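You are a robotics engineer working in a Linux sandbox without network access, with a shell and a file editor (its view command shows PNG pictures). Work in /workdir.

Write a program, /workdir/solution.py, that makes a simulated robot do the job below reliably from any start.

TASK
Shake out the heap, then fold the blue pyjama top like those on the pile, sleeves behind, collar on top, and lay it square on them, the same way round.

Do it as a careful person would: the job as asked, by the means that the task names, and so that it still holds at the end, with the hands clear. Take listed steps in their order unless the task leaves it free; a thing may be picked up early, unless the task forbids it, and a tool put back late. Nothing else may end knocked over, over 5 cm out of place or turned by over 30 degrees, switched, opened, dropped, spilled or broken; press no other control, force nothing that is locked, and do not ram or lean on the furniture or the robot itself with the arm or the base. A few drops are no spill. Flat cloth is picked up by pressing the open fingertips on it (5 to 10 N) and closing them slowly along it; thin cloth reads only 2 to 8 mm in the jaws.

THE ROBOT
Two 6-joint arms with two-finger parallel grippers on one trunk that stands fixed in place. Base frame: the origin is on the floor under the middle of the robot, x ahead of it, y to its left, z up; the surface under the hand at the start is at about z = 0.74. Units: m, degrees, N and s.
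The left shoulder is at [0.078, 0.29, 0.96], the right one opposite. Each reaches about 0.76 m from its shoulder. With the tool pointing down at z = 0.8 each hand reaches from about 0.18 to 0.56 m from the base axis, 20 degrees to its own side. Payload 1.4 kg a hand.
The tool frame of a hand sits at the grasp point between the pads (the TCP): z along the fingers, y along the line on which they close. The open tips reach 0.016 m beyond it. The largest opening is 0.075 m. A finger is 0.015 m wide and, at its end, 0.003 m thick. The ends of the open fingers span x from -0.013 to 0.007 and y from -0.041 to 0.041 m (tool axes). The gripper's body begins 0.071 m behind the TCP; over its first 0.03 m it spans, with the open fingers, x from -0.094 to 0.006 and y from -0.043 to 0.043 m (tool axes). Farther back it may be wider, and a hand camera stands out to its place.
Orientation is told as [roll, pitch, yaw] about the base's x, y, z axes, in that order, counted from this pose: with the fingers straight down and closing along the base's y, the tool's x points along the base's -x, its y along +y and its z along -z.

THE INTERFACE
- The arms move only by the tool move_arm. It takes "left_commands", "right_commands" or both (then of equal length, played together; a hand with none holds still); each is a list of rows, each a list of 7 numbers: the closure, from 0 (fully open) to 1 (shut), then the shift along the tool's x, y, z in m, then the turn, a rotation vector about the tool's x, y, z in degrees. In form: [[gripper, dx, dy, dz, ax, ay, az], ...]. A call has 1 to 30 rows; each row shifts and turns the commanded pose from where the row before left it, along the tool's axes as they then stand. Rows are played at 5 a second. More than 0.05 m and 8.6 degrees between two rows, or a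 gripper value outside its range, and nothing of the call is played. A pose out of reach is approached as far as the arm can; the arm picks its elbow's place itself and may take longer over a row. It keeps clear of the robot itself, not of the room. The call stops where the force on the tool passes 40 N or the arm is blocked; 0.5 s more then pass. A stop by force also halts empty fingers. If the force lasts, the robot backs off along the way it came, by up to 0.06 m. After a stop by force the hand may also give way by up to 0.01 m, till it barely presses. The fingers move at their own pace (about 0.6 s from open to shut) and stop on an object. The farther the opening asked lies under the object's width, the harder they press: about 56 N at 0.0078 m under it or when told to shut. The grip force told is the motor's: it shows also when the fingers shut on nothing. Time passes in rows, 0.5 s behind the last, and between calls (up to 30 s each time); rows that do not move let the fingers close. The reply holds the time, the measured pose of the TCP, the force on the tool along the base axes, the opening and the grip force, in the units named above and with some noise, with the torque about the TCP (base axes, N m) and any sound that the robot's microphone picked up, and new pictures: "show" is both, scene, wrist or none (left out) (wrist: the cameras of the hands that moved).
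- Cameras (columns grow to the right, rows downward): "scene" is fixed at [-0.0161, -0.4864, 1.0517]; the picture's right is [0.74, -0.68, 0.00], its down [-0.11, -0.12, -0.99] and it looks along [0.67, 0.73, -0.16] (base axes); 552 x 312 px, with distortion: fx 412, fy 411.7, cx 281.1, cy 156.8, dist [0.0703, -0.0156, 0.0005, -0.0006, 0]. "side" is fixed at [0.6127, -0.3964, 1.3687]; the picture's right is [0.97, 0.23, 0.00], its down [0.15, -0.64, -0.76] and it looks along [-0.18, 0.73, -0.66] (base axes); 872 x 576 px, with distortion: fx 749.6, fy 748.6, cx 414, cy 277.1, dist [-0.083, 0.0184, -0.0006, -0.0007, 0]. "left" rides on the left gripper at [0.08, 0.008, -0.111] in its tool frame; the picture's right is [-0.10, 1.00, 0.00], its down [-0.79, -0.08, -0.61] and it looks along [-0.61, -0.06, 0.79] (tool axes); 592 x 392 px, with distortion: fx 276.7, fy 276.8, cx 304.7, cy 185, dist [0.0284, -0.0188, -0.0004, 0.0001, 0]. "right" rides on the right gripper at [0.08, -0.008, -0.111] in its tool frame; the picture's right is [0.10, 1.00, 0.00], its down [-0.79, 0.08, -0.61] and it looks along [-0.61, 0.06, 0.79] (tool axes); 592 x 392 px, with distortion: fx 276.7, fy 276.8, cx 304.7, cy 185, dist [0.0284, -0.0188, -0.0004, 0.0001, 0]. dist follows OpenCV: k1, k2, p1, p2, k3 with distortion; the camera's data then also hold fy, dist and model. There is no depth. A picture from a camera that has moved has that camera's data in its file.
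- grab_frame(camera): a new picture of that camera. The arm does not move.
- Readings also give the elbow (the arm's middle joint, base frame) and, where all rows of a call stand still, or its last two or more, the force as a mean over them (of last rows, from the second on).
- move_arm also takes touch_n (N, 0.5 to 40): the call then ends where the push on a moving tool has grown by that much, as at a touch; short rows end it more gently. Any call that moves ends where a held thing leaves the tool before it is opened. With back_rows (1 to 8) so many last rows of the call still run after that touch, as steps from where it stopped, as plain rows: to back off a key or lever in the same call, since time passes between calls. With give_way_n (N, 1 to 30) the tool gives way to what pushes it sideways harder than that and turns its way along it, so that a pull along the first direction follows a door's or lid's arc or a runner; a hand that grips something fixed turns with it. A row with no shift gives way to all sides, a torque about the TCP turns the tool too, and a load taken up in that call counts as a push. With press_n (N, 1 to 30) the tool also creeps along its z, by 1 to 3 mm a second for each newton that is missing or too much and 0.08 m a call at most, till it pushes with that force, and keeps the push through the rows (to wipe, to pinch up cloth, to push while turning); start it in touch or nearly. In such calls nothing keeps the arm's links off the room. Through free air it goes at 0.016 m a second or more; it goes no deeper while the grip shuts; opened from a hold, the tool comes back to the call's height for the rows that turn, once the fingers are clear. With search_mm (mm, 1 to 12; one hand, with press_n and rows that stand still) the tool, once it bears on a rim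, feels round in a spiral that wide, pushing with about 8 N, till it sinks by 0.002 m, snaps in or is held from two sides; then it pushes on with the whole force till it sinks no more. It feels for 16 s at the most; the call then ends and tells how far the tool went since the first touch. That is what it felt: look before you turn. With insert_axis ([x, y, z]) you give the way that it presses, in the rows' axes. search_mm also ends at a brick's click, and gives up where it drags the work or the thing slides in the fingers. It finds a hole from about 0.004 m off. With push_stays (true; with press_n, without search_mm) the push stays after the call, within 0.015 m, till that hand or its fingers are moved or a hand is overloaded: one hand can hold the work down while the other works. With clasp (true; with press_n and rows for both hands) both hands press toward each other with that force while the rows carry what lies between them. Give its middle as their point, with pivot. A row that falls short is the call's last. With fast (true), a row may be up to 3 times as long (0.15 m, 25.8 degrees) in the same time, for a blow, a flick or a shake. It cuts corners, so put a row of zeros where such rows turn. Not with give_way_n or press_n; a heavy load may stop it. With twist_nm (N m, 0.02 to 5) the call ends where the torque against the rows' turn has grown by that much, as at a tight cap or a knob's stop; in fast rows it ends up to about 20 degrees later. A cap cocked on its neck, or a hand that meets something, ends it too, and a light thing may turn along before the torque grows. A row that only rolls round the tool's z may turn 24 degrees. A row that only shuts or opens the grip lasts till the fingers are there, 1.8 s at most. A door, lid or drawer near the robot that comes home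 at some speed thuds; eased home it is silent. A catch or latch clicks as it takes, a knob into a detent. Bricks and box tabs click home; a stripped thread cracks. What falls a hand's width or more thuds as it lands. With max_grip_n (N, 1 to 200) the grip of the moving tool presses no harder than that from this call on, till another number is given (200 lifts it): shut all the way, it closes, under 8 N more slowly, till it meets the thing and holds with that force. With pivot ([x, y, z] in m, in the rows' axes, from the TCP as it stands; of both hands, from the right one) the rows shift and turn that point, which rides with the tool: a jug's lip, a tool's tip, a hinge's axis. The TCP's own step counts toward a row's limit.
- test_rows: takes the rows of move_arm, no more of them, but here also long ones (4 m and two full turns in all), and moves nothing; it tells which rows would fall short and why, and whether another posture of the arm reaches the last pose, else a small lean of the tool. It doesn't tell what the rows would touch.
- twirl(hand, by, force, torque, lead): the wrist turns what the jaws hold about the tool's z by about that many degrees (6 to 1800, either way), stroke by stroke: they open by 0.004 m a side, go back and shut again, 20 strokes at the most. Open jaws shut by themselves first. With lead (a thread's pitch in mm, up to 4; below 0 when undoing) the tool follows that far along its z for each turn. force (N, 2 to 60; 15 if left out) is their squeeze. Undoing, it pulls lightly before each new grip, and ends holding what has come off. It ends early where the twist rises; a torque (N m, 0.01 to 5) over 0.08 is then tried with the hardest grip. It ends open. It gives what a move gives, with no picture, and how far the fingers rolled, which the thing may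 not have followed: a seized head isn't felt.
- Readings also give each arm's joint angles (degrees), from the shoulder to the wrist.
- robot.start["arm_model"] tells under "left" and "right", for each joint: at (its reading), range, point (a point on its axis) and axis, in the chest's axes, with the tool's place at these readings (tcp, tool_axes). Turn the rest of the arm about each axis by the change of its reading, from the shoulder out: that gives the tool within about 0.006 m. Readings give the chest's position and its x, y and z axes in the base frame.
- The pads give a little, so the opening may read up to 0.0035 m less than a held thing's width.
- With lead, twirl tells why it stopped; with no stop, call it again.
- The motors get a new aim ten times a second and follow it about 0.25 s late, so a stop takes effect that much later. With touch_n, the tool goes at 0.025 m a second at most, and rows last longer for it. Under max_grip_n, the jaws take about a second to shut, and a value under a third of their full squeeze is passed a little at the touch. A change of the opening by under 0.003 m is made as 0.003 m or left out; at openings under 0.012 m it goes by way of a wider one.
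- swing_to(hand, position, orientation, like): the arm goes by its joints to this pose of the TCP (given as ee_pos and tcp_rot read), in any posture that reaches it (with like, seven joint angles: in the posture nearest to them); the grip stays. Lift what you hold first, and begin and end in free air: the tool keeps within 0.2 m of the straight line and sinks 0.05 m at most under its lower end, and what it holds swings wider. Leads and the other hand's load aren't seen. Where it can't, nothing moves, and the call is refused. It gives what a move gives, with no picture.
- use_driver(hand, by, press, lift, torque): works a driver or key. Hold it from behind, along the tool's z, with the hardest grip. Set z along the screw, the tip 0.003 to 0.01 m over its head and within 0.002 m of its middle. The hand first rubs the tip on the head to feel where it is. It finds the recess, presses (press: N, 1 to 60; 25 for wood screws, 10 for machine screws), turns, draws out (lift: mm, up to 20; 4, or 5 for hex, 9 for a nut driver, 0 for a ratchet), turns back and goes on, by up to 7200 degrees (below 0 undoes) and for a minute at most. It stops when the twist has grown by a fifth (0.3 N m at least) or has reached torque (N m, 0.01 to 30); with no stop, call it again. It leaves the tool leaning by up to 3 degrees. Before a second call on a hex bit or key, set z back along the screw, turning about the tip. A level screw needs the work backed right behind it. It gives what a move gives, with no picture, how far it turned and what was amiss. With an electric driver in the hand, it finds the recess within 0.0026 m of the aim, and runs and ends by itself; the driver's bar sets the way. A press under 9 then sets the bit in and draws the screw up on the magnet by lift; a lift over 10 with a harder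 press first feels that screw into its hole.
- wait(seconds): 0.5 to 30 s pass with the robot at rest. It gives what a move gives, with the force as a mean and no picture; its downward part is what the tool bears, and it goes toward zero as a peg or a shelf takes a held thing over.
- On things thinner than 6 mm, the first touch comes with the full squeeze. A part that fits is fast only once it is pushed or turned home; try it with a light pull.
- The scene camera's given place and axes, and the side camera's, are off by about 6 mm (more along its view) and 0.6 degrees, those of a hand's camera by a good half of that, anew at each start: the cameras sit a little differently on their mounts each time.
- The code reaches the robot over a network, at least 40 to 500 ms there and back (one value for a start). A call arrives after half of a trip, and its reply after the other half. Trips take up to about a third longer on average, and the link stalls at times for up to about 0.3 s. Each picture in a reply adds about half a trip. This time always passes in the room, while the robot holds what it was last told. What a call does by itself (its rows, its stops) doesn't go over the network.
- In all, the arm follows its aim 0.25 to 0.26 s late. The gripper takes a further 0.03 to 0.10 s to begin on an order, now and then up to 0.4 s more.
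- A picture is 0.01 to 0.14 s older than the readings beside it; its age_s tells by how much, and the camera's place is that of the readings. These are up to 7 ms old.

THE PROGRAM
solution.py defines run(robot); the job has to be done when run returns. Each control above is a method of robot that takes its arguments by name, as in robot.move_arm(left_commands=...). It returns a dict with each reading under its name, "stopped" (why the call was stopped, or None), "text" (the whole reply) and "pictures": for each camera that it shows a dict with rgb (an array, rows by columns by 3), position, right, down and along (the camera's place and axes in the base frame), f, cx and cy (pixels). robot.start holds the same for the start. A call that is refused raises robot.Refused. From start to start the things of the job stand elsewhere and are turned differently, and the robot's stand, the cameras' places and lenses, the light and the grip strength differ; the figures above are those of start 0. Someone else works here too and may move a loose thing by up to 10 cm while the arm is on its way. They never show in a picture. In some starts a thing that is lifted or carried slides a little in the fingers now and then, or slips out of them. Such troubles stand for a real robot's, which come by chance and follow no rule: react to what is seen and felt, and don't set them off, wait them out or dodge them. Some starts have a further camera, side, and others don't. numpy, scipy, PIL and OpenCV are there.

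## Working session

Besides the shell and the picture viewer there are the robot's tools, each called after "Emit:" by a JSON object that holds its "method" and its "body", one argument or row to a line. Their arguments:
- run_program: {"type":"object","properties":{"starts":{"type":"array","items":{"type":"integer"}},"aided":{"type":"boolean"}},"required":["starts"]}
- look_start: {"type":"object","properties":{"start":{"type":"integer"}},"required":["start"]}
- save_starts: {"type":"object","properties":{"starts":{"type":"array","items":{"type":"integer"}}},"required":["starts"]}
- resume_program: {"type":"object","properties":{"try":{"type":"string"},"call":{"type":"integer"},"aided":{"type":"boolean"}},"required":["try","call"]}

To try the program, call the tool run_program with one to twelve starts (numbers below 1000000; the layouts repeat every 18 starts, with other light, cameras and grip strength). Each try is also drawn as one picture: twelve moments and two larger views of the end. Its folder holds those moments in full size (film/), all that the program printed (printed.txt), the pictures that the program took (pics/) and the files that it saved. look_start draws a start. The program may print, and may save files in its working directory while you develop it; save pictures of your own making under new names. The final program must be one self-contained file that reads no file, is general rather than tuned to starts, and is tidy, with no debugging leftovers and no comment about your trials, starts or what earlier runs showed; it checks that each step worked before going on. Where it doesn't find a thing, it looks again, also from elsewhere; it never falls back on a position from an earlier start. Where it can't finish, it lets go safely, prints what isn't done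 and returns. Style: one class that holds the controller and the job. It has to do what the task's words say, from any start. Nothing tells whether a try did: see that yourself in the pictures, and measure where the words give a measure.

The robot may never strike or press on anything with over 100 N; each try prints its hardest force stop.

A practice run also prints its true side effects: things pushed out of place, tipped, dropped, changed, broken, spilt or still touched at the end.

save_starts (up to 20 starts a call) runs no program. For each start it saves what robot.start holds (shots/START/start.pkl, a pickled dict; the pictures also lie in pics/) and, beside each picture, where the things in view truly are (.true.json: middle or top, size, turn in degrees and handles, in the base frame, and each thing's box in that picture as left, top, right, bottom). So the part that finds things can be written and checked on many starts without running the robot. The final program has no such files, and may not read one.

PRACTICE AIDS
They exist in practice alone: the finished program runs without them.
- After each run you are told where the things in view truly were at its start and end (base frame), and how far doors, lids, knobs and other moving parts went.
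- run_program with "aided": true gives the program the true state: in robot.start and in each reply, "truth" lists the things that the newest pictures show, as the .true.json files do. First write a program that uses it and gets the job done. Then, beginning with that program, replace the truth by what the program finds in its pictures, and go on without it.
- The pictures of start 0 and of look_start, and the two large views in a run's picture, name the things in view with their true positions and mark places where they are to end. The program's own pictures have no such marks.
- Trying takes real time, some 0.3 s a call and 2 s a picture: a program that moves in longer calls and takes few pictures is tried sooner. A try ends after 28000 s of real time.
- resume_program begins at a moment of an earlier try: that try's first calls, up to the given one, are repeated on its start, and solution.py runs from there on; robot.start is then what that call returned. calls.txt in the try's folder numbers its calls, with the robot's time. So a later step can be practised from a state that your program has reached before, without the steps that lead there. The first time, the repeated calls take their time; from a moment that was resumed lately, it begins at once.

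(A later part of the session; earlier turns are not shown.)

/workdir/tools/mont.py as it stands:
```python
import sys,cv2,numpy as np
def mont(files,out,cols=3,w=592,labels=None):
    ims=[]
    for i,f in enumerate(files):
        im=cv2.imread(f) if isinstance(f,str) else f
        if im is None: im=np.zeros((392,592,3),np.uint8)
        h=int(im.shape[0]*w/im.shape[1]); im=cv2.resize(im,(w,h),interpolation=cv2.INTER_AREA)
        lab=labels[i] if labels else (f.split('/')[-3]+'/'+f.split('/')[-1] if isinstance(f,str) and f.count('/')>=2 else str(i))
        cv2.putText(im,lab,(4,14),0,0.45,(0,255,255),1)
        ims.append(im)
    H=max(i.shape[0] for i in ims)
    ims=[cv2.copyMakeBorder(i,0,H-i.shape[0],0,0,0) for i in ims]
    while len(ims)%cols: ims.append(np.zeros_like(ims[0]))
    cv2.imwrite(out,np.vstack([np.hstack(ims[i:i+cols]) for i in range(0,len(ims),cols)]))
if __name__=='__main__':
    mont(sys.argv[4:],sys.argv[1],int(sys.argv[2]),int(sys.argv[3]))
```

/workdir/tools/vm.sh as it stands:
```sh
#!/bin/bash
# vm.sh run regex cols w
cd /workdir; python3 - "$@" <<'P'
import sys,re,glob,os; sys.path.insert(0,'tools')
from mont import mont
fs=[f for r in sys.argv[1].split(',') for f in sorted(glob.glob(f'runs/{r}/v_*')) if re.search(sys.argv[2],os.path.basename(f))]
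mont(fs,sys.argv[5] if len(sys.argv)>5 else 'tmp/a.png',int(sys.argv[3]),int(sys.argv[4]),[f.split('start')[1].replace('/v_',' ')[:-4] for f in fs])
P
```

View /workdir/tmp/a.png

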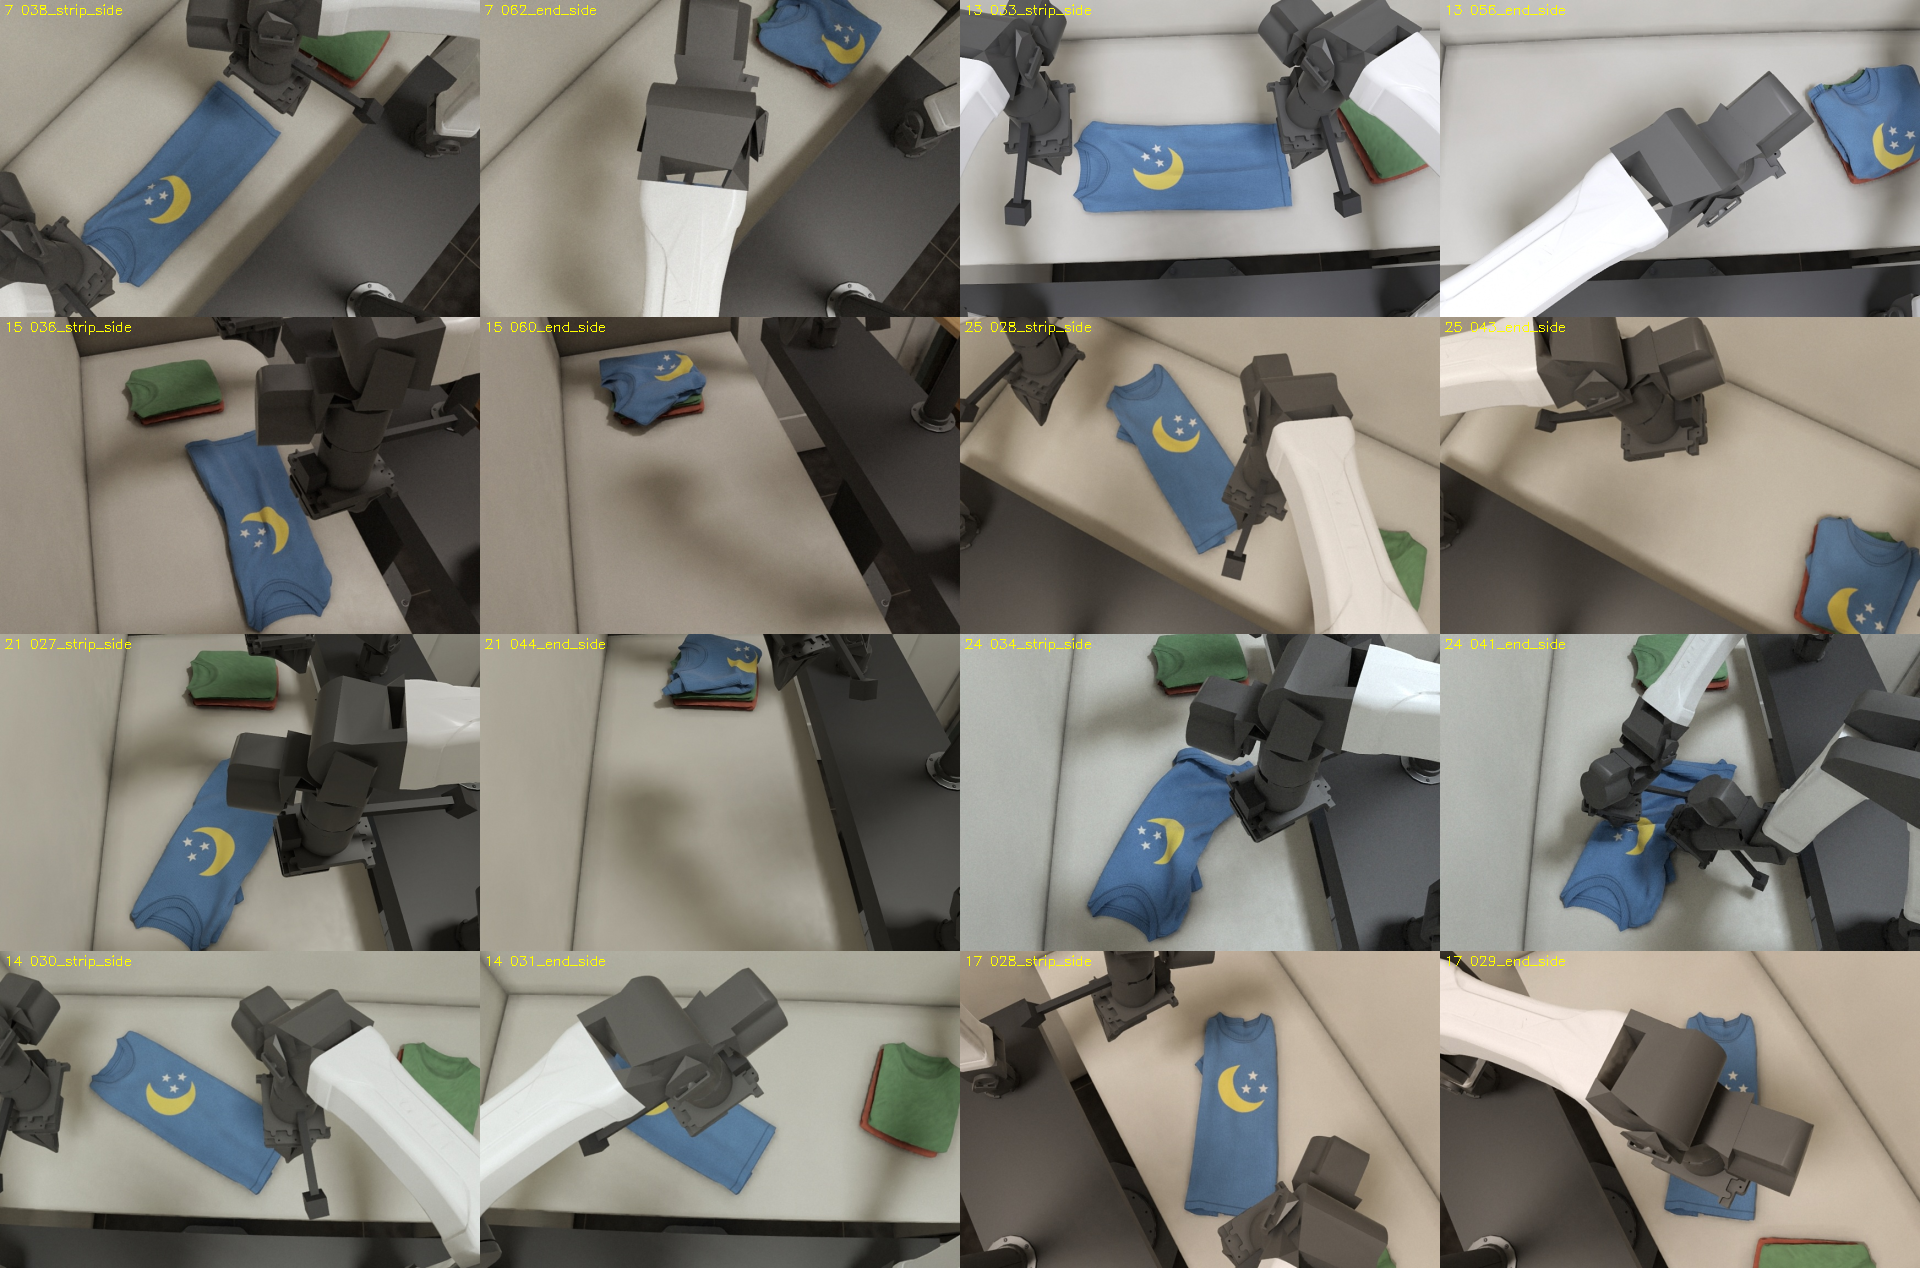

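```bash
cd /workdir && for s in 7 13 15 25 21; do ls runs/010_start$s/v_*look_right* | tail -1; done; python3 - <<'P'
import sys,glob; sys.path.insert(0,'tools')
from mont import mont
fs=[]
for s in (7,13,15,25,21):
    fs+= [sorted(glob.glob(f'runs/010_start{s}/v_*look_{h}*'))[-1] for h in ('left','right')]+[sorted(glob.glob(f'runs/010_start{s}/v_*end_scene*'))[-1]]
mont(fs,'tmp/a.png',3,592,[f.split('start')[1] for f in fs])
P
ls runs/010_start7 runs/010_start7/film
```

```text
runs/010_start7/v_062_look_right.jpg
runs/010_start13/v_056_look_right.jpg
runs/010_start15/v_060_look_right.jpg
runs/010_start25/v_043_look_right.jpg
runs/010_start21/v_044_look_right.jpg
runs/010_start7:
calls.txt
film
film.png
log.pkl
log.txt
pics
printed.txt
solution.py
v_000_see_side.jpg
v_001_look_left.jpg
v_001_look_right.jpg
v_002_look_left.jpg
v_002_look_right.jpg
v_002_see_side.jpg
v_005_look_left.jpg
v_005_look_right.jpg
v_005_see_side.jpg
v_006_look_left.jpg
v_006_look_right.jpg
v_006_see_side.jpg
v_007_shake_a_side.jpg
v_008_look_right.jpg
v_012_pinch_side.jpg
v_013_shake_a_side.jpg
v_014_look_left.jpg
v_018_pinch_side.jpg
v_019_carry_scene.jpg
v_019_carry_side.jpg
v_020_shake_a_side.jpg
v_021_carry_scene.jpg
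v_021_carry_side.jpg
v_022_carry_scene.jpg
v_022_carry_side.jpg
v_023_carry_scene.jpg
v_023_carry_side.jpg
v_024_carry_scene.jpg
v_024_carry_side.jpg
v_025_carry_scene.jpg
v_025_carry_side.jpg
v_026_release_side.jpg
v_027_release_side.jpg
v_028_look_left.jpg
v_028_look_right.jpg
v_028_see_side.jpg
v_029_look_left.jpg
v_029_look_right.jpg
v_033_pinch_side.jpg
v_034_carry_scene.jpg
v_034_carry_side.jpg
v_035_carry_scene.jpg
v_035_carry_side.jpg
v_036_release_side.jpg
v_037_release_side.jpg
v_038_look_left.jpg
v_038_look_right.jpg
v_038_see_side.jpg
v_038_strip_scene.jpg
v_038_strip_side.jpg
v_040_look_left.jpg
v_040_look_right.jpg
v_040_see_side.jpg
v_041_lay_on__side.jpg
v_042_look_right.jpg
v_046_pinch_side.jpg
v_047_lay_on__side.jpg
v_048_look_left.jpg
v_052_pinch_side.jpg
v_053_carry_scene.jpg
v_053_carry_side.jpg
v_054_carry_scene.jpg
v_054_carry_side.jpg
v_055_carry_scene.jpg
v_055_carry_side.jpg
v_056_carry_scene.jpg
v_056_carry_side.jpg
v_057_carry_scene.jpg
v_057_carry_side.jpg
v_058_carry_scene.jpg
v_058_carry_side.jpg
v_059_carry_scene.jpg
v_059_carry_side.jpg
v_060_release_side.jpg
v_061_release_side.jpg
v_062_end_scene.jpg
v_062_end_side.jpg
v_062_look_left.jpg
v_062_look_right.jpg
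v_062_see_side.jpg

runs/010_start7/film:
00_0s.png
01_19s.png
02_41s.png
03_57s.png
04_66s.png
05_81s.png
06_104s.png
07_119s.png
08_151s.png
09_168s.png
10_178s.png
11_193s.png
```

View /workdir/tmp/a.png

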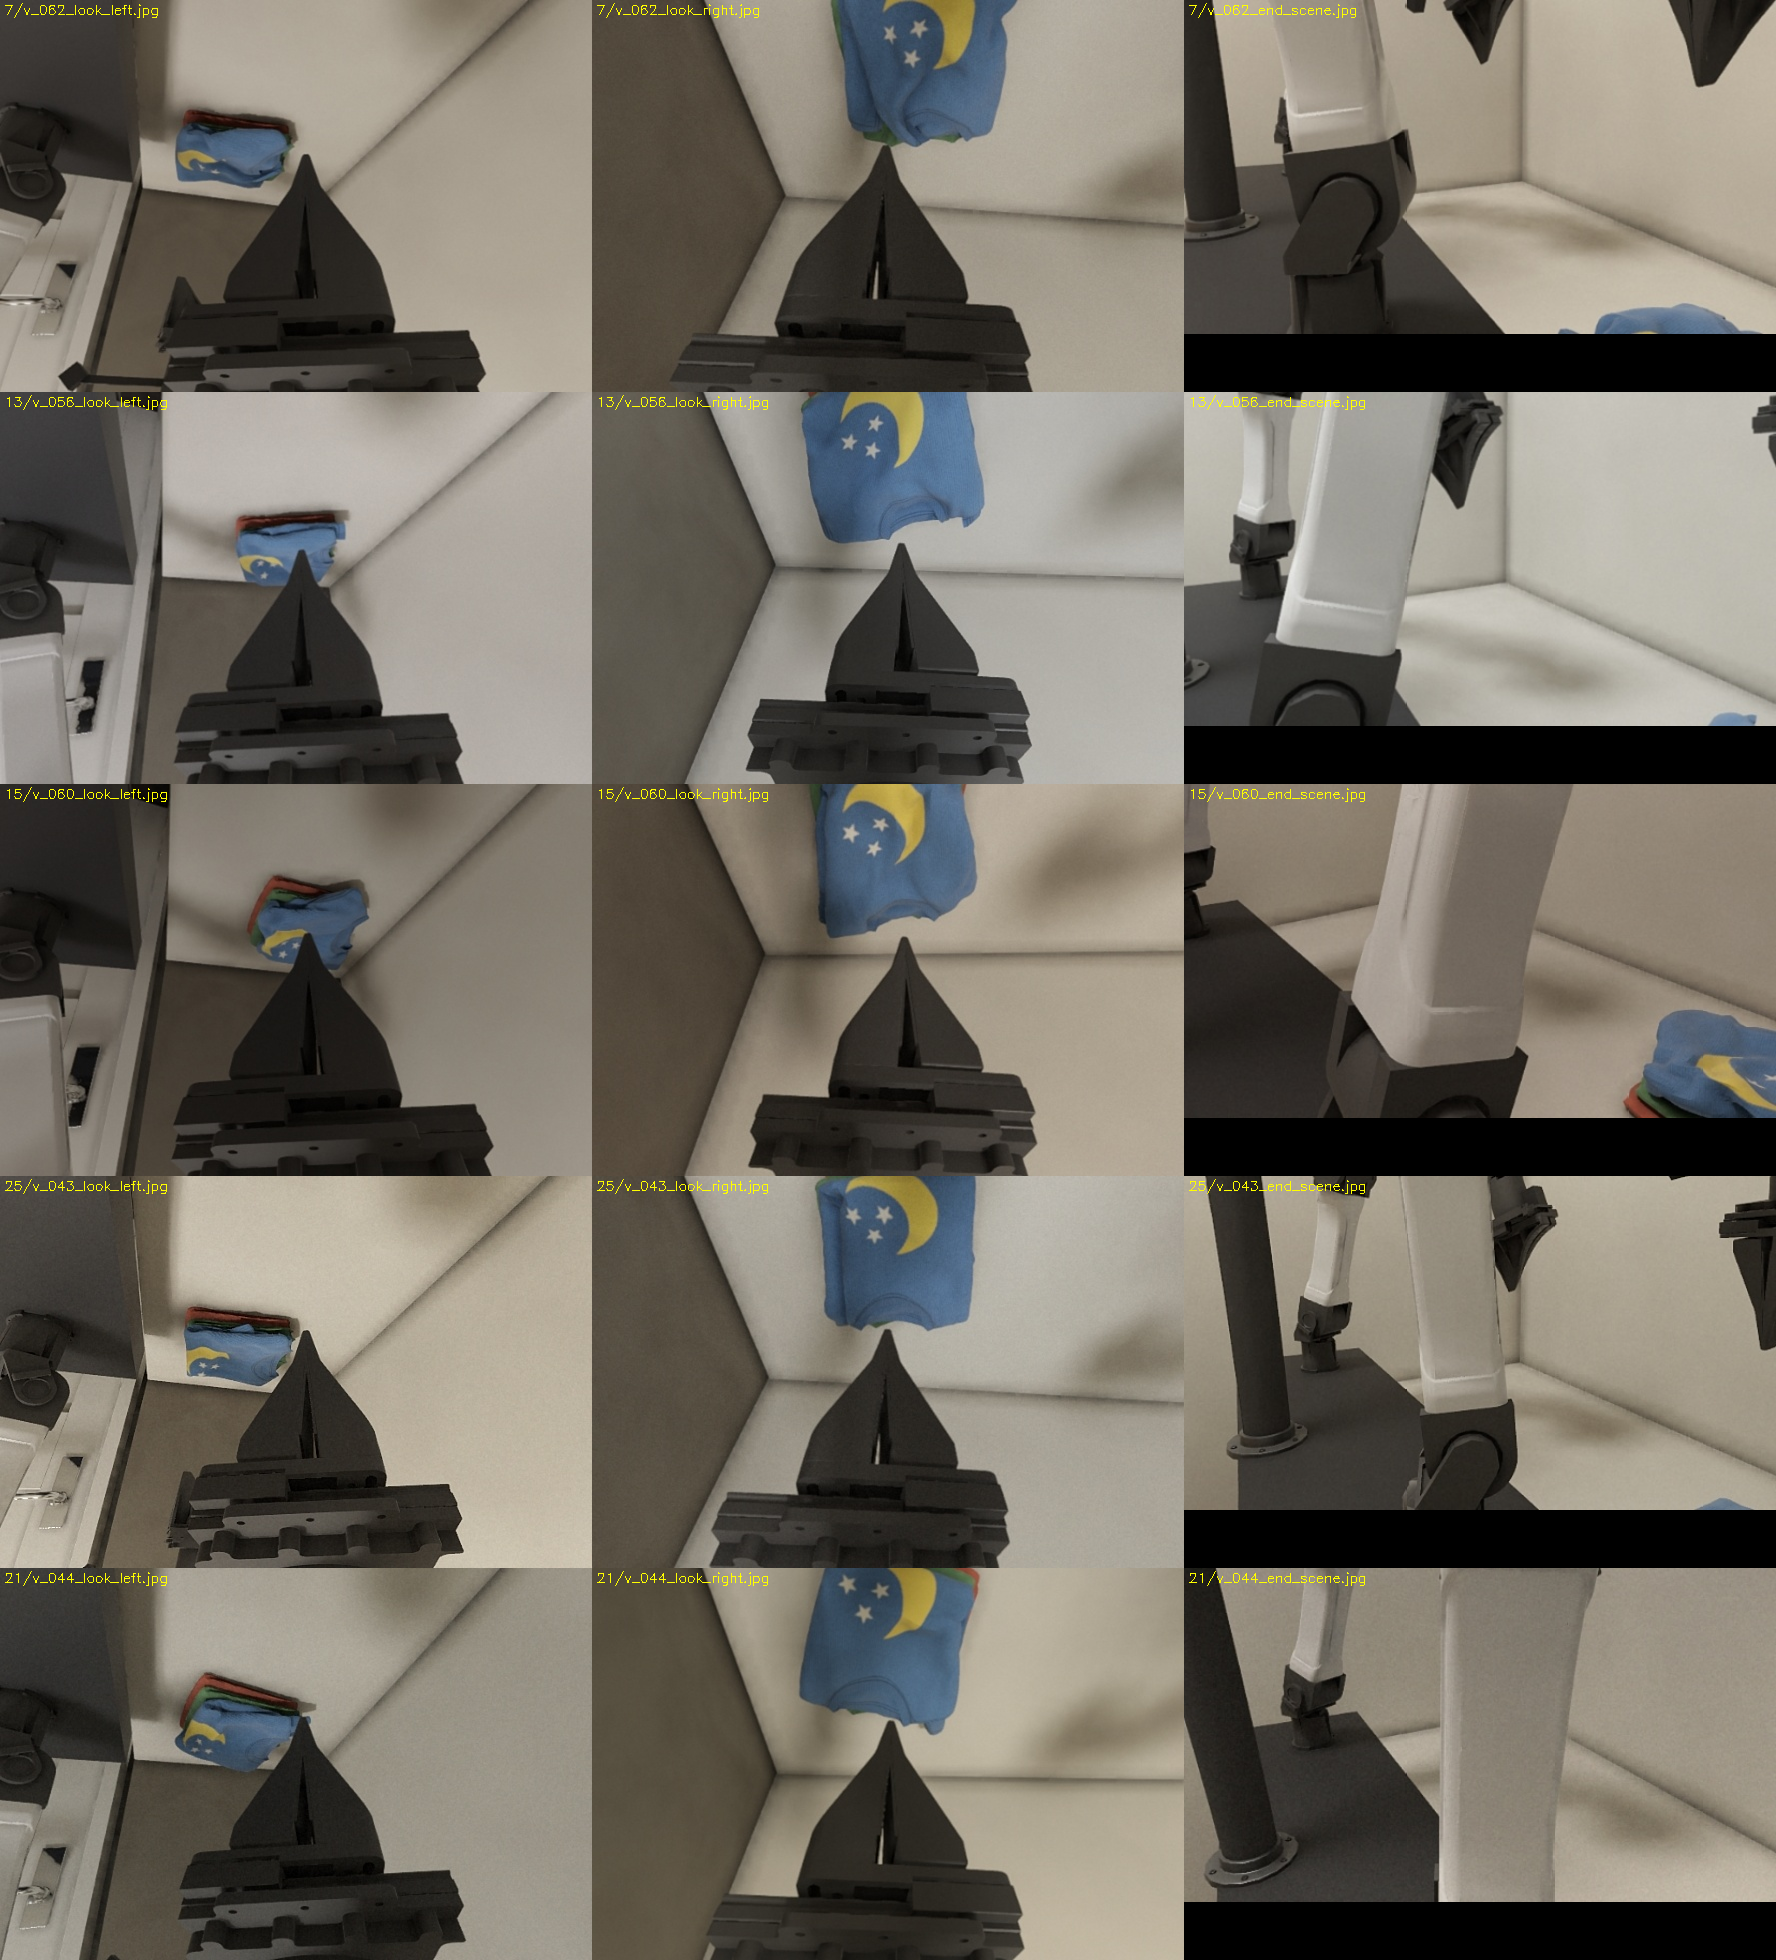

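View /workdir/runs/010_start25/film.png

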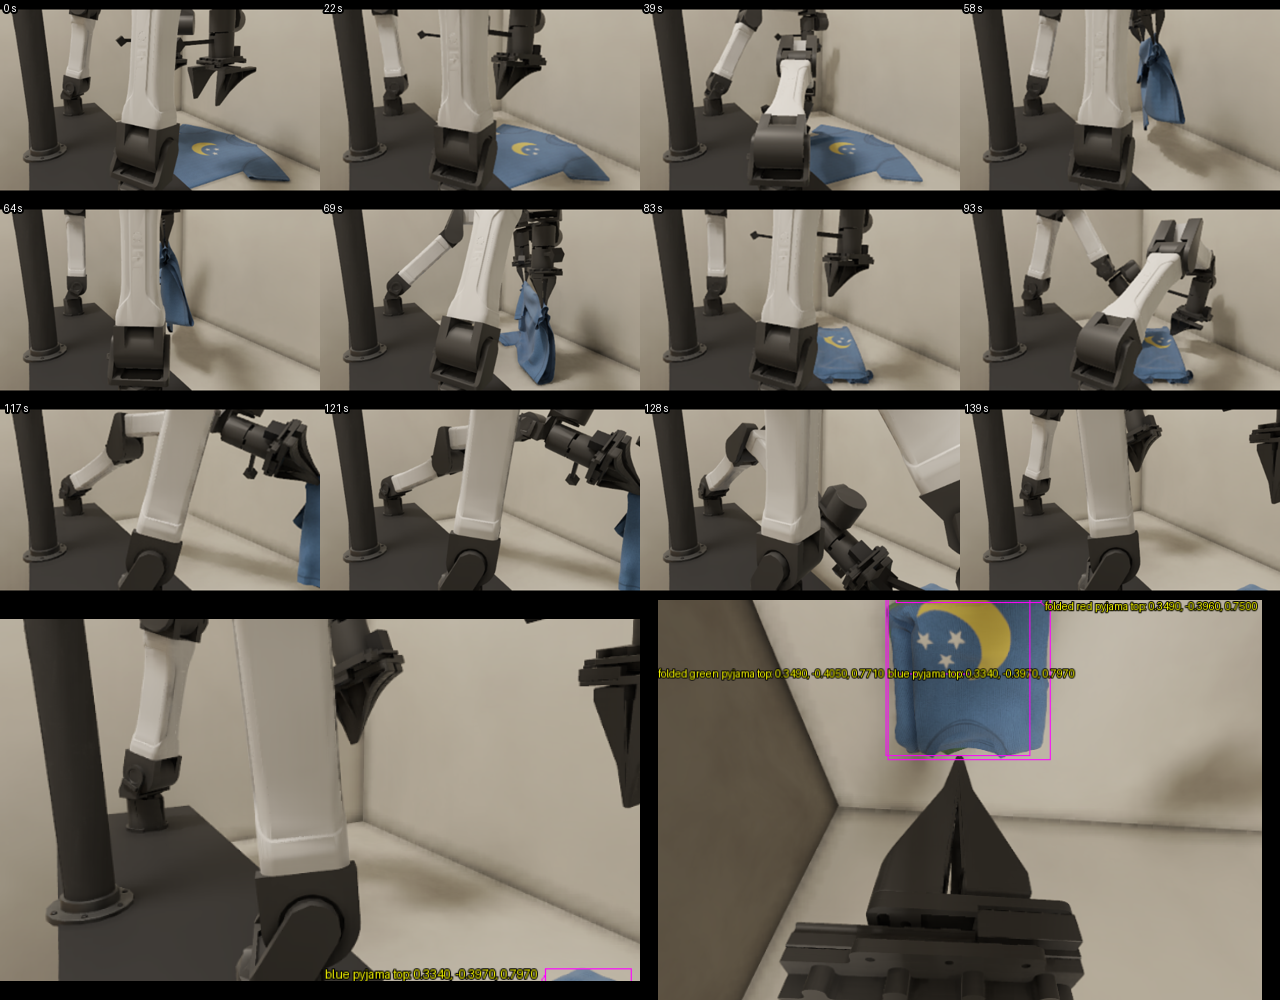

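```bash
cd /workdir && for s in 25; do cat runs/010_start$s/log.txt | cut -c1-330 | sed 's/out of reach, approached as far as the arm can//'; done; cat runs/010_start25/printed.txt
```

```text
  SEE blue x=0.201 y=0.028 z=0.743 heading=-1.485 scale=0.998 seen=0.941 agrees=0.990 sticks_out=0.002 mid [0.425 0.022] [-2.2 -2.1  0.1 -0.8 -4.2 -3.6] [-0.3 -3.9 -1.1  0.8  4.1 -3.5]
  TRUE centre=[0.419, 0.032, 0.742] neck=[0.622, 0.031, 0.742] [[0.189, 0.2, 0.742], [0.187, -0.133, 0.742]] neck seen [0.634 0.016]
#1 4s look_ove n3 |l [0.23  0.189 0.991] [ 0. -1.  0.] e[ 0. -3.  1.] F2 w0.0 |r [ 0.232 -0.149  0.99 ] [ 0. -1.  0.] e[ 2. -1. -0.] F1 w0.0
#2 6s look_ove n4 |l [0.395 0.195 0.989] [ 1.  3. -2.] e[ 0.  3. -1.] F-3 w0.0 |r [ 0.399 -0.149  0.991] [-0.  4.  3.] e[ 4. -1.  1.] F2 w0.0
  SEE blue x=0.200 y=0.025 z=0.743 heading=0.467 scale=0.997 seen=0.946 agrees=0.997 sticks_out=0.002 mid [0.424 0.027] [-2.2 -1.5 -2.   1.5 -5.2 -4.1] [-0.2 -4.  -2.9 -3.1  5.7 -3.2]
  TRUE centre=[0.419, 0.032, 0.742] neck=[0.622, 0.031, 0.742] [[0.189, 0.2, 0.742], [0.187, -0.133, 0.742]] neck seen [0.632 0.029]
#3 17s find_pil n10 |l [ 0.299 -0.022  1.053] [-57.  18.  -0.] e[-1. -2.  3.] F-3 w0.0 |r [ 0.341 -0.361  1.027] [ 0.  7. -0.] e[-1. -1. -3.] F-0 w0.0
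  SEE green x=0.033 y=-0.458 z=0.788 heading=10.123 scale=0.964 crease=0.233 left=0.089 right=0.089 seen=0.936 agrees=0.992 sticks_out=0.004 mid [ 0.357 -0.4  ]
  TRUE centre=[0.349, -0.405, 0.771] yaw=-81.0  neck seen [ 0.445 -0.385]
#4 22s look_ove n11 |l [0.225 0.199 0.992] [-3. -4.  1.] e[-4.  2.  2.] F2 w0.0 |r [ 0.224 -0.148  0.99 ] [ 1. -4. -1.] e[-4. -5.  0.] F0 w0.0
  SEE blue x=0.201 y=0.025 z=0.743 heading=0.478 scale=0.999 seen=0.755 agrees=0.982 sticks_out=0.001 mid [0.426 0.027]
  TRUE centre=[0.419, 0.032, 0.742] neck=[0.622, 0.031, 0.742] [[0.189, 0.2, 0.742], [0.187, -0.133, 0.742]] neck seen [0.635 0.029]
#5 24s sfold n6 |l [0.427 0.327 1.001] [-0.  7.  2.] e[ 7. -3.  1.] F-3 w0.0 |r [ 0.295 -0.006  0.951] [ 1. -1.  0.] e[-5.  0.  1.] F-2 w0.0
#6 27s pinch n6 |r [0.219 0.114 0.803] [  2. -18.   0.] e[-7.  0.  3.] F1 w59.8
   near right d[0.4 1.2] agrees 0.71
#7 28s pinch n3 |r [0.217 0.115 0.763] [  2. -18.  -0.] e[-9. -0.  5.] F2 w59.8
#8 29s pinch n1 |r [0.22  0.115 0.755] [ -0. -20.   0.] e[-7.  0.  7.] F7 w59.8
#9 31s pinch n6 |r [0.22  0.116 0.754] [ -0. -21.  -0.] e[0. 0. 3.] F8 w59.8 T0.24 lean-0.0
#10 39s pinch n5 |r [0.216 0.114 0.754] [ -1. -22.  -0.] e[0. 0. 3.] F9 w4.4 T0.02 lean-0.1
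#11 40s sfold n4 |r [0.24  0.111 0.771] [ -2. -20.  27.] e[  6.  -4. -14.] F-2 w4.2
#12 43s pinch n9 |l [0.574 0.124 0.81 ] [-1. 22.  1.] e[0. 0. 0.] F3 w59.8 STOP stopped in row 11 (left hand): the arm was blocked (forearm on something outside); the commanded pose is now the measured one []
#13 44s pinch n1 |l [0.575 0.124 0.809] [-1. 22.  1.] e[0. 0. 0.] F2 w59.8 STOP stopped in row 3 (left hand): the arm was blocked (forearm on something outside); the commanded pose is now the measured one []
#14 45s pinch n1 |l [0.576 0.124 0.807] [ 0. 22.  1.] e[-16.   7.   7.] F5 w59.8
   near left d[-16.7  -3.6] agrees 1.00
#15 47s pinch n3 |l [0.581 0.123 0.806] [ 0. 24.  1.] e[0. 0. 0.] F1 w59.8 STOP stopped in row 3 (left hand): the arm was blocked (forearm on something outside); the commanded pose is now the measured one []
#16 48s pinch n2 |l [0.571 0.113 0.75 ] [-0. 25. -0.] e[-2. -1.  2.] F8 w59.8
#17 50s pinch n6 |l [0.575 0.112 0.749] [-0. 26. -0.] e[0. 0. 3.] F8 w59.8 T-0.01 lean-0.3
#18 53s pinch n5 |l [0.582 0.11  0.749] [-0. 28. -0.] e[0. 0. 3.] F9 w4.2 T0.06 lean-0.5
#19 58s carry n23 |l [0.467 0.202 1.1  ] [ 52.  31. -17.] e[-12.   3. -10.] F3 w3.9 |r [ 0.304 -0.09   1.098] [54. 23. -5.] e[ 11.   7. -12.] F-3 w4.2
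#20 62s sfold n7 |l [0.469 0.201 1.1  ] [ 53.  31. -18.] e[-10.   1. -10.] F-2 w3.9 |r [ 0.304 -0.089  1.101] [56. 23. -5.] e[10.  8. -9.] F-1 w4.2
#21 64s carry n5 |l [0.412 0.241 1.092] [ 57.  27. -14.] e[-7.  4. -8.] F2 w3.9 |r [ 0.244 -0.05   1.091] [58. 21. -4.] e[10. 10. -9.] F-2 w4.2
#22 66s carry n15 |l [0.421 0.237 1.079] [ 57.  23. -12.] e[0. 0. 0.] F-3 w3.9 |r [ 0.238 -0.061  1.078] [57. 18. -3.] e[0. 0. 0.] F2 w4.2 STOP None [('right hand ', 'row 4 (row 4: joint 4 at its end (1 is at the shoulder); short by 0.004 m and 2.0 degrees)')]
#23 69s carry n12 |l [0.542 0.158 0.945] [56. 14. -6.] e[-5.  1.  0.] F-2 w3.9 |r [ 0.356 -0.139  0.946] [57. -0.  1.] e[-5.  0.  1.] F0 w4.2
#24 71s carry n5 |l [0.587 0.128 0.897] [ 56.  21. -10.] e[-1. -3. -1.] F1 w3.9 |r [ 0.403 -0.165  0.897] [57. -0.  2.] e[ 1.  1. -1.] F-1 w4.2
#25 75s carry n15 |l [0.447 0.214 0.758] [ 58.  15. -18.] e[-3. -3. -2.] F-1 w3.9 |r [ 0.264 -0.077  0.761] [ 59.  -0. -17.] e[-0.  2.  1.] F2 w4.2
#26 77s release n1 |l [0.447 0.216 0.758] [ 58.  15. -18.] e[-3. -2. -2.] F-1 w41.1 |r [ 0.264 -0.077  0.761] [ 58.  -0. -17.] e[-1.  2.  1.] F1 w41.1
#27 79s release n7 |l [0.429 0.231 0.87 ] [ 59.  16. -20.] e[ 5. -2.  0.] F-2 w41.1 |r [ 0.244 -0.061  0.869] [ 58.  -0. -17.] e[ 5.  3. -1.] F-2 w41.1
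#28 83s look_ove n13 |l [0.268 0.21  0.99 ] [ 3. -5. -2.] e[ 4. -4.  0.] F-2 w0.0 |r [ 0.269 -0.128  0.988] [ 2. -3. -1.] e[ 5. -2. -2.] F-0 w0.0
  SEE blue x=0.339 y=-0.143 z=0.746 heading=61.082 scale=0.989 left=0.095 left_slant=-0.016 right=0.070 right_slant=0.016 seen=0.990 agrees=0.905 sticks_out=0.016 mid [0.446 0.052]
  TRUE centre=[0.418, 0.065, 0.748] neck=[0.53, 0.226, 0.742] [[0.285, -0.119, 0.743], [0.347, -0.146, 0.741]] neck seen [0.546 0.233]
#29 87s find_pil n11 |l [ 0.306 -0.021  1.051] [-56.  19.  -0.] e[ 6. -1.  1.] F-3 w0.0 |r [ 0.278 -0.399  1.029] [-1.  7. -2.] e[ 0.  1. -1.] F-2 w0.0
  SEE green x=0.033 y=-0.444 z=0.796 heading=9.070 scale=0.948 crease=0.233 left=0.089 right=0.089 agrees=0.959 sticks_out=0.005 mid [ 0.353 -0.393]
  TRUE centre=[0.349, -0.405, 0.771] yaw=-81.0  neck seen [ 0.439 -0.379]
#30 93s pinch n14 |l [0.373 0.08  0.803] [-30.  41.  -0.] e[-3. -2. -0.] F2 w60.1 |r [0.493 0.021 0.805] [-64.  -8.   1.] e[5. 1. 2.] F0 w59.8
   near left d[0. 0.] agrees 0.00
   near right d[-4.   3.4] agrees 0.92
#31 95s pinch n3 |l [0.373 0.082 0.762] [-29.  41.  -0.] e[-3. -1.  1.] F3 w60.1 |r [0.486 0.022 0.761] [-65.  -8.  -0.] e[ 2. -2. -0.] F1 w59.8
#32 96s pinch n1 |l [0.379 0.08  0.755] [-29.  44.   0.] e[ 7. -4.  4.] F8 w60.1 |r [0.484 0.024 0.752] [-65.  -8.  -0.] e[0. 1. 1.] F2 w59.8
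#33 98s pinch n6 |l [0.381 0.079 0.754] [-29.  44.   0.] e[0. 0. 3.] F8 w60.1 T-0.06 lean0.1 |r [0.482 0.027 0.749] [-65.  -9.  -0.] e[0. 0. 3.] F9 w59.8 T0.28 lean-0.5
#34 106s pinch n5 |l [0.39  0.075 0.754] [-28.  46.   0.] e[0. 0. 3.] F10 w6.2 T-0.11 lean0.4 |r [0.48  0.031 0.747] [-65. -10.  -1.] e[0. 0. 3.] F8 w4.7 T0.02 lean-0.7
#35 111s carry n21 |l [0.368 0.085 1.   ] [-28.  53.  -2.] e[-7.  3. -0.] F-3 w6.2 |r [0.483 0.022 0.992] [-30.  -7.  29.] e[-0. -2. -8.] F-1 w4.4
#36 117s carry n21 |l [ 0.434 -0.31   1.039] [-79.  66.  41.] e[-13.   5.  -3.] F0 w5.5 |r [ 0.462 -0.432  1.034] [-82.  -2.  32.] e[-4.  5. -9.] F-2 w4.4
#37 119s carry n17 |l [ 0.44  -0.315  1.027] [-79.  65.  40.] e[0. 0. 0.] F-1 w5.5 |r [ 0.465 -0.435  1.009] [-82.   1.  34.] e[0. 0. 0.] F1 w4.4 STOP None [('left hand ', 'row 4 (row 4: the arm is stretched; short by 0.007 m and 1.0 degrees)')]
#38 120s carry n17 |l [ 0.442 -0.313  1.018] [-80.  64.  40.] e[0. 0. 0.] F-0 w5.5 |r [ 0.467 -0.436  1.008] [-82.   4.  36.] e[0. 0. 0.] F1 w4.4 STOP None [('left hand ', 'row 3 (row 3: the arm is stretched; short by 0.004 m and 1.0 degrees)')]
#39 123s carry n17 |l [ 0.412 -0.321  0.982] [-81.  58.  37.] e[0. 0. 0.] F0 w5.2 |r [ 0.427 -0.443  0.967] [-82.   3.  32.] e[0. 0. 0.] F2 w4.4 STOP None [('left hand ', 'row 9 (row 9: the arm is stretched; short by 0.013 m and 2.0 degrees)')]
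#40 128s carry n16 |l [ 0.253 -0.343  0.819] [-85.  60.  23.] e[ 4.  4. -3.] F-1 w5.2 |r [ 0.27  -0.465  0.82 ] [-85.   7.  28.] e[ 1.  3. -2.] F-2 w4.4
#41 131s release n1 |l [ 0.253 -0.35   0.828] [-84.  62.  23.] e[0. 0. 0.] F-0 w41.3 |r [ 0.274 -0.487  0.821] [-82.  14.  27.] e[0. 0. 0.] F-2 w41.3 STOP None [('left hand ', "row 1 (row 1: the arm can't take that pose from this posture; short by 0.0 m and 5.0 degrees)")]
#42 133s release n8 STRAIN 15@((0), (22)) |l [ 0.223 -0.343  0.921] [-85.  66.  14.] e[ -1.  12. -16.] F-3 w41.3 |r [ 0.247 -0.497  0.931] [-83.  25.  26.] e[ 3. -6. -0.] F-2 w41.3
#43 138s  n17 |l [ 0.299 -0.007  1.033] [-60.  25.   2.] e[ -1.  13. -17.] F2 w0.0 |r [ 0.276 -0.392  1.029] [-3.  8. -0.] e[ 3.  1. -1.] F-1 w0.0
  SEE blue x=0.027 y=-0.470 z=0.814 heading=9.599 scale=0.948 crease=0.242 left=0.120 right=0.084 seen=0.975 agrees=0.610 sticks_out=0.033 mid [ 0.35  -0.415]
  TRUE centre=[0.334, -0.397, 0.797] neck=[0.433, -0.404, 0.788] [[0.438, -0.34, 0.793], [0.456, -0.498, 0.779]] neck seen [ 0.433 -0.401]
real 979
```

```bash
cd /workdir && grep -n "blocked" runs/*/log.txt runs/*/printed.txt | cut -c1-260; tools/vm.sh 010_start25 '_01[0-9]_' 3 640; python3 - <<'P'
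import pickle
s=pickle.load(open('/workdir/shots/25/start.pkl','rb'))
for c,p in s['pictures'].items(): print(c,p['position'],p['along'])
P
sed -n 20,50p runs/010_start25/calls.txt | cut -c1-250
```

```text
runs/010_start25/log.txt:21:#12 43s pinch n9 |l [0.574 0.124 0.81 ] [-1. 22.  1.] e[0. 0. 0.] F3 w59.8 STOP stopped in row 11 (left hand): the arm was blocked (forearm on something outside); the commanded pose is now the measured one []
runs/010_start25/log.txt:22:#13 44s pinch n1 |l [0.575 0.124 0.809] [-1. 22.  1.] e[0. 0. 0.] F2 w59.8 STOP stopped in row 3 (left hand): the arm was blocked (forearm on something outside); the commanded pose is now the measured one []
runs/010_start25/log.txt:25:#15 47s pinch n3 |l [0.581 0.123 0.806] [ 0. 24.  1.] e[0. 0. 0.] F1 w59.8 STOP stopped in row 3 (left hand): the arm was blocked (forearm on something outside); the commanded pose is now the measured one []
runs/007_start14/printed.txt:2:  STOP stopped in row 11 (left hand): the arm was blocked (arm near the other arm); the commanded pose is now the measured one []
runs/007_start14/printed.txt:9:  STOP stopped in row 10 (left hand): the arm was blocked; the commanded pose is now the measured one []
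runs/007_start14/printed.txt:16:  STOP stopped in row 3 (left hand): the arm was blocked; the commanded pose is now the measured one []
runs/007_start50000/printed.txt:3:  STOP stopped in row 11 (left hand): the arm was blocked (arm near the other arm); the commanded pose is now the measured one []
runs/007_start50000/printed.txt:7:  STOP stopped in row 1 (left hand): the arm was blocked (arm near the other arm); the commanded pose is now the measured one []
scene [-0.0557 -0.5808  1.109 ] [ 0.4724  0.8497 -0.2343]
right [ 0.2184 -0.1599  1.0954] [ 0.6094  0.0717 -0.7896]
left [0.1806 0.0926 1.1024] [ 0.61   -0.0735 -0.789 ]
side [ 0.1157 -0.1195  1.5632] [ 0.3082  0.1636 -0.9372]
20 28.3 s move_arm
21 29.3 s move_arm
22 31.1 s move_arm
23 38.7 s move_arm
24 38.7 s grab_frame
25 40.2 s move_arm
26 43.0 s move_arm
27 44.2 s move_arm
28 45.4 s move_arm
29 45.4 s grab_frame
30 46.6 s move_arm
31 47.8 s move_arm
32 49.6 s move_arm
33 52.8 s move_arm
34 52.9 s grab_frame
35 58.4 s move_arm
36 58.5 s grab_frame
37 58.6 s grab_frame
38 61.9 s move_arm
39 63.9 s move_arm
40 64.0 s grab_frame
41 64.2 s grab_frame
42 65.8 s move_arm
43 65.9 s grab_frame
44 66.0 s grab_frame
45 69.1 s move_arm
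46 69.2 s grab_frame
47 69.3 s grab_frame
48 71.4 s move_arm
49 71.5 s grab_frame
50 71.7 s grab_frame
```

View /workdir/tmp/a.png

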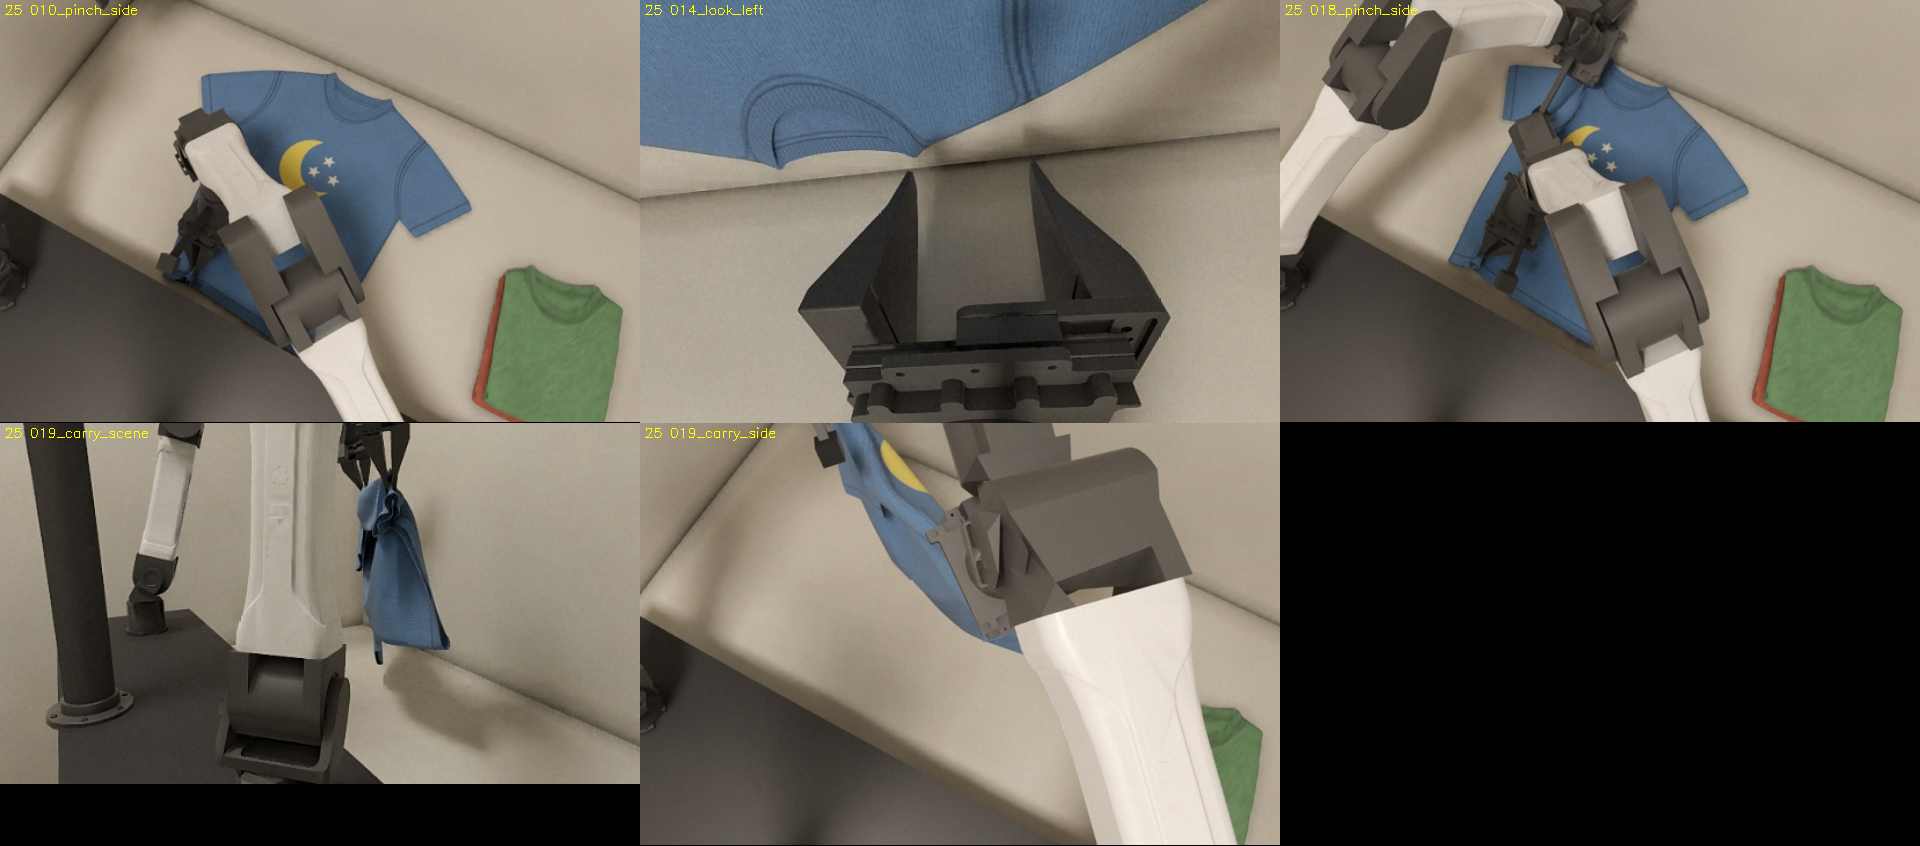

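```bash
cd /workdir && ls runs/010_start21 | grep v_ | tr '\n' ' '; tools/vm.sh 010_start21 '_0(3[3-9]|4[0-4])_(pinch|carry|release|end)' 4 480
```

```text
v_000_see_side.jpg v_001_look_left.jpg v_001_look_right.jpg v_002_look_left.jpg v_002_look_right.jpg v_002_see_side.jpg v_005_look_left.jpg v_005_look_right.jpg v_005_see_side.jpg v_006_look_left.jpg v_006_look_right.jpg v_006_see_side.jpg v_008_look_right.jpg v_012_pinch_side.jpg v_014_look_left.jpg v_018_pinch_side.jpg v_019_carry_scene.jpg v_019_carry_side.jpg v_021_carry_scene.jpg v_021_carry_side.jpg v_022_carry_scene.jpg v_022_carry_side.jpg v_023_carry_scene.jpg v_023_carry_side.jpg v_024_carry_scene.jpg v_024_carry_side.jpg v_025_release_side.jpg v_026_release_side.jpg v_027_look_left.jpg v_027_look_right.jpg v_027_see_side.jpg v_027_strip_scene.jpg v_027_strip_side.jpg v_030_look_left.jpg v_030_look_right.jpg v_030_see_side.jpg v_031_look_left.jpg v_031_look_right.jpg v_035_pinch_side.jpg v_036_carry_scene.jpg v_036_carry_side.jpg v_037_carry_scene.jpg v_037_carry_side.jpg v_038_carry_scene.jpg v_038_carry_side.jpg v_039_carry_scene.jpg v_039_carry_side.jpg v_040_carry_scene.jpg v_040_carry_side.jpg v_041_carry_scene.jpg v_041_carry_side.jpg v_042_release_side.jpg v_043_release_side.jpg v_044_end_scene.jpg v_044_end_side.jpg v_044_look_left.jpg v_044_look_right.jpg v_044_see_side.jpg 
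```

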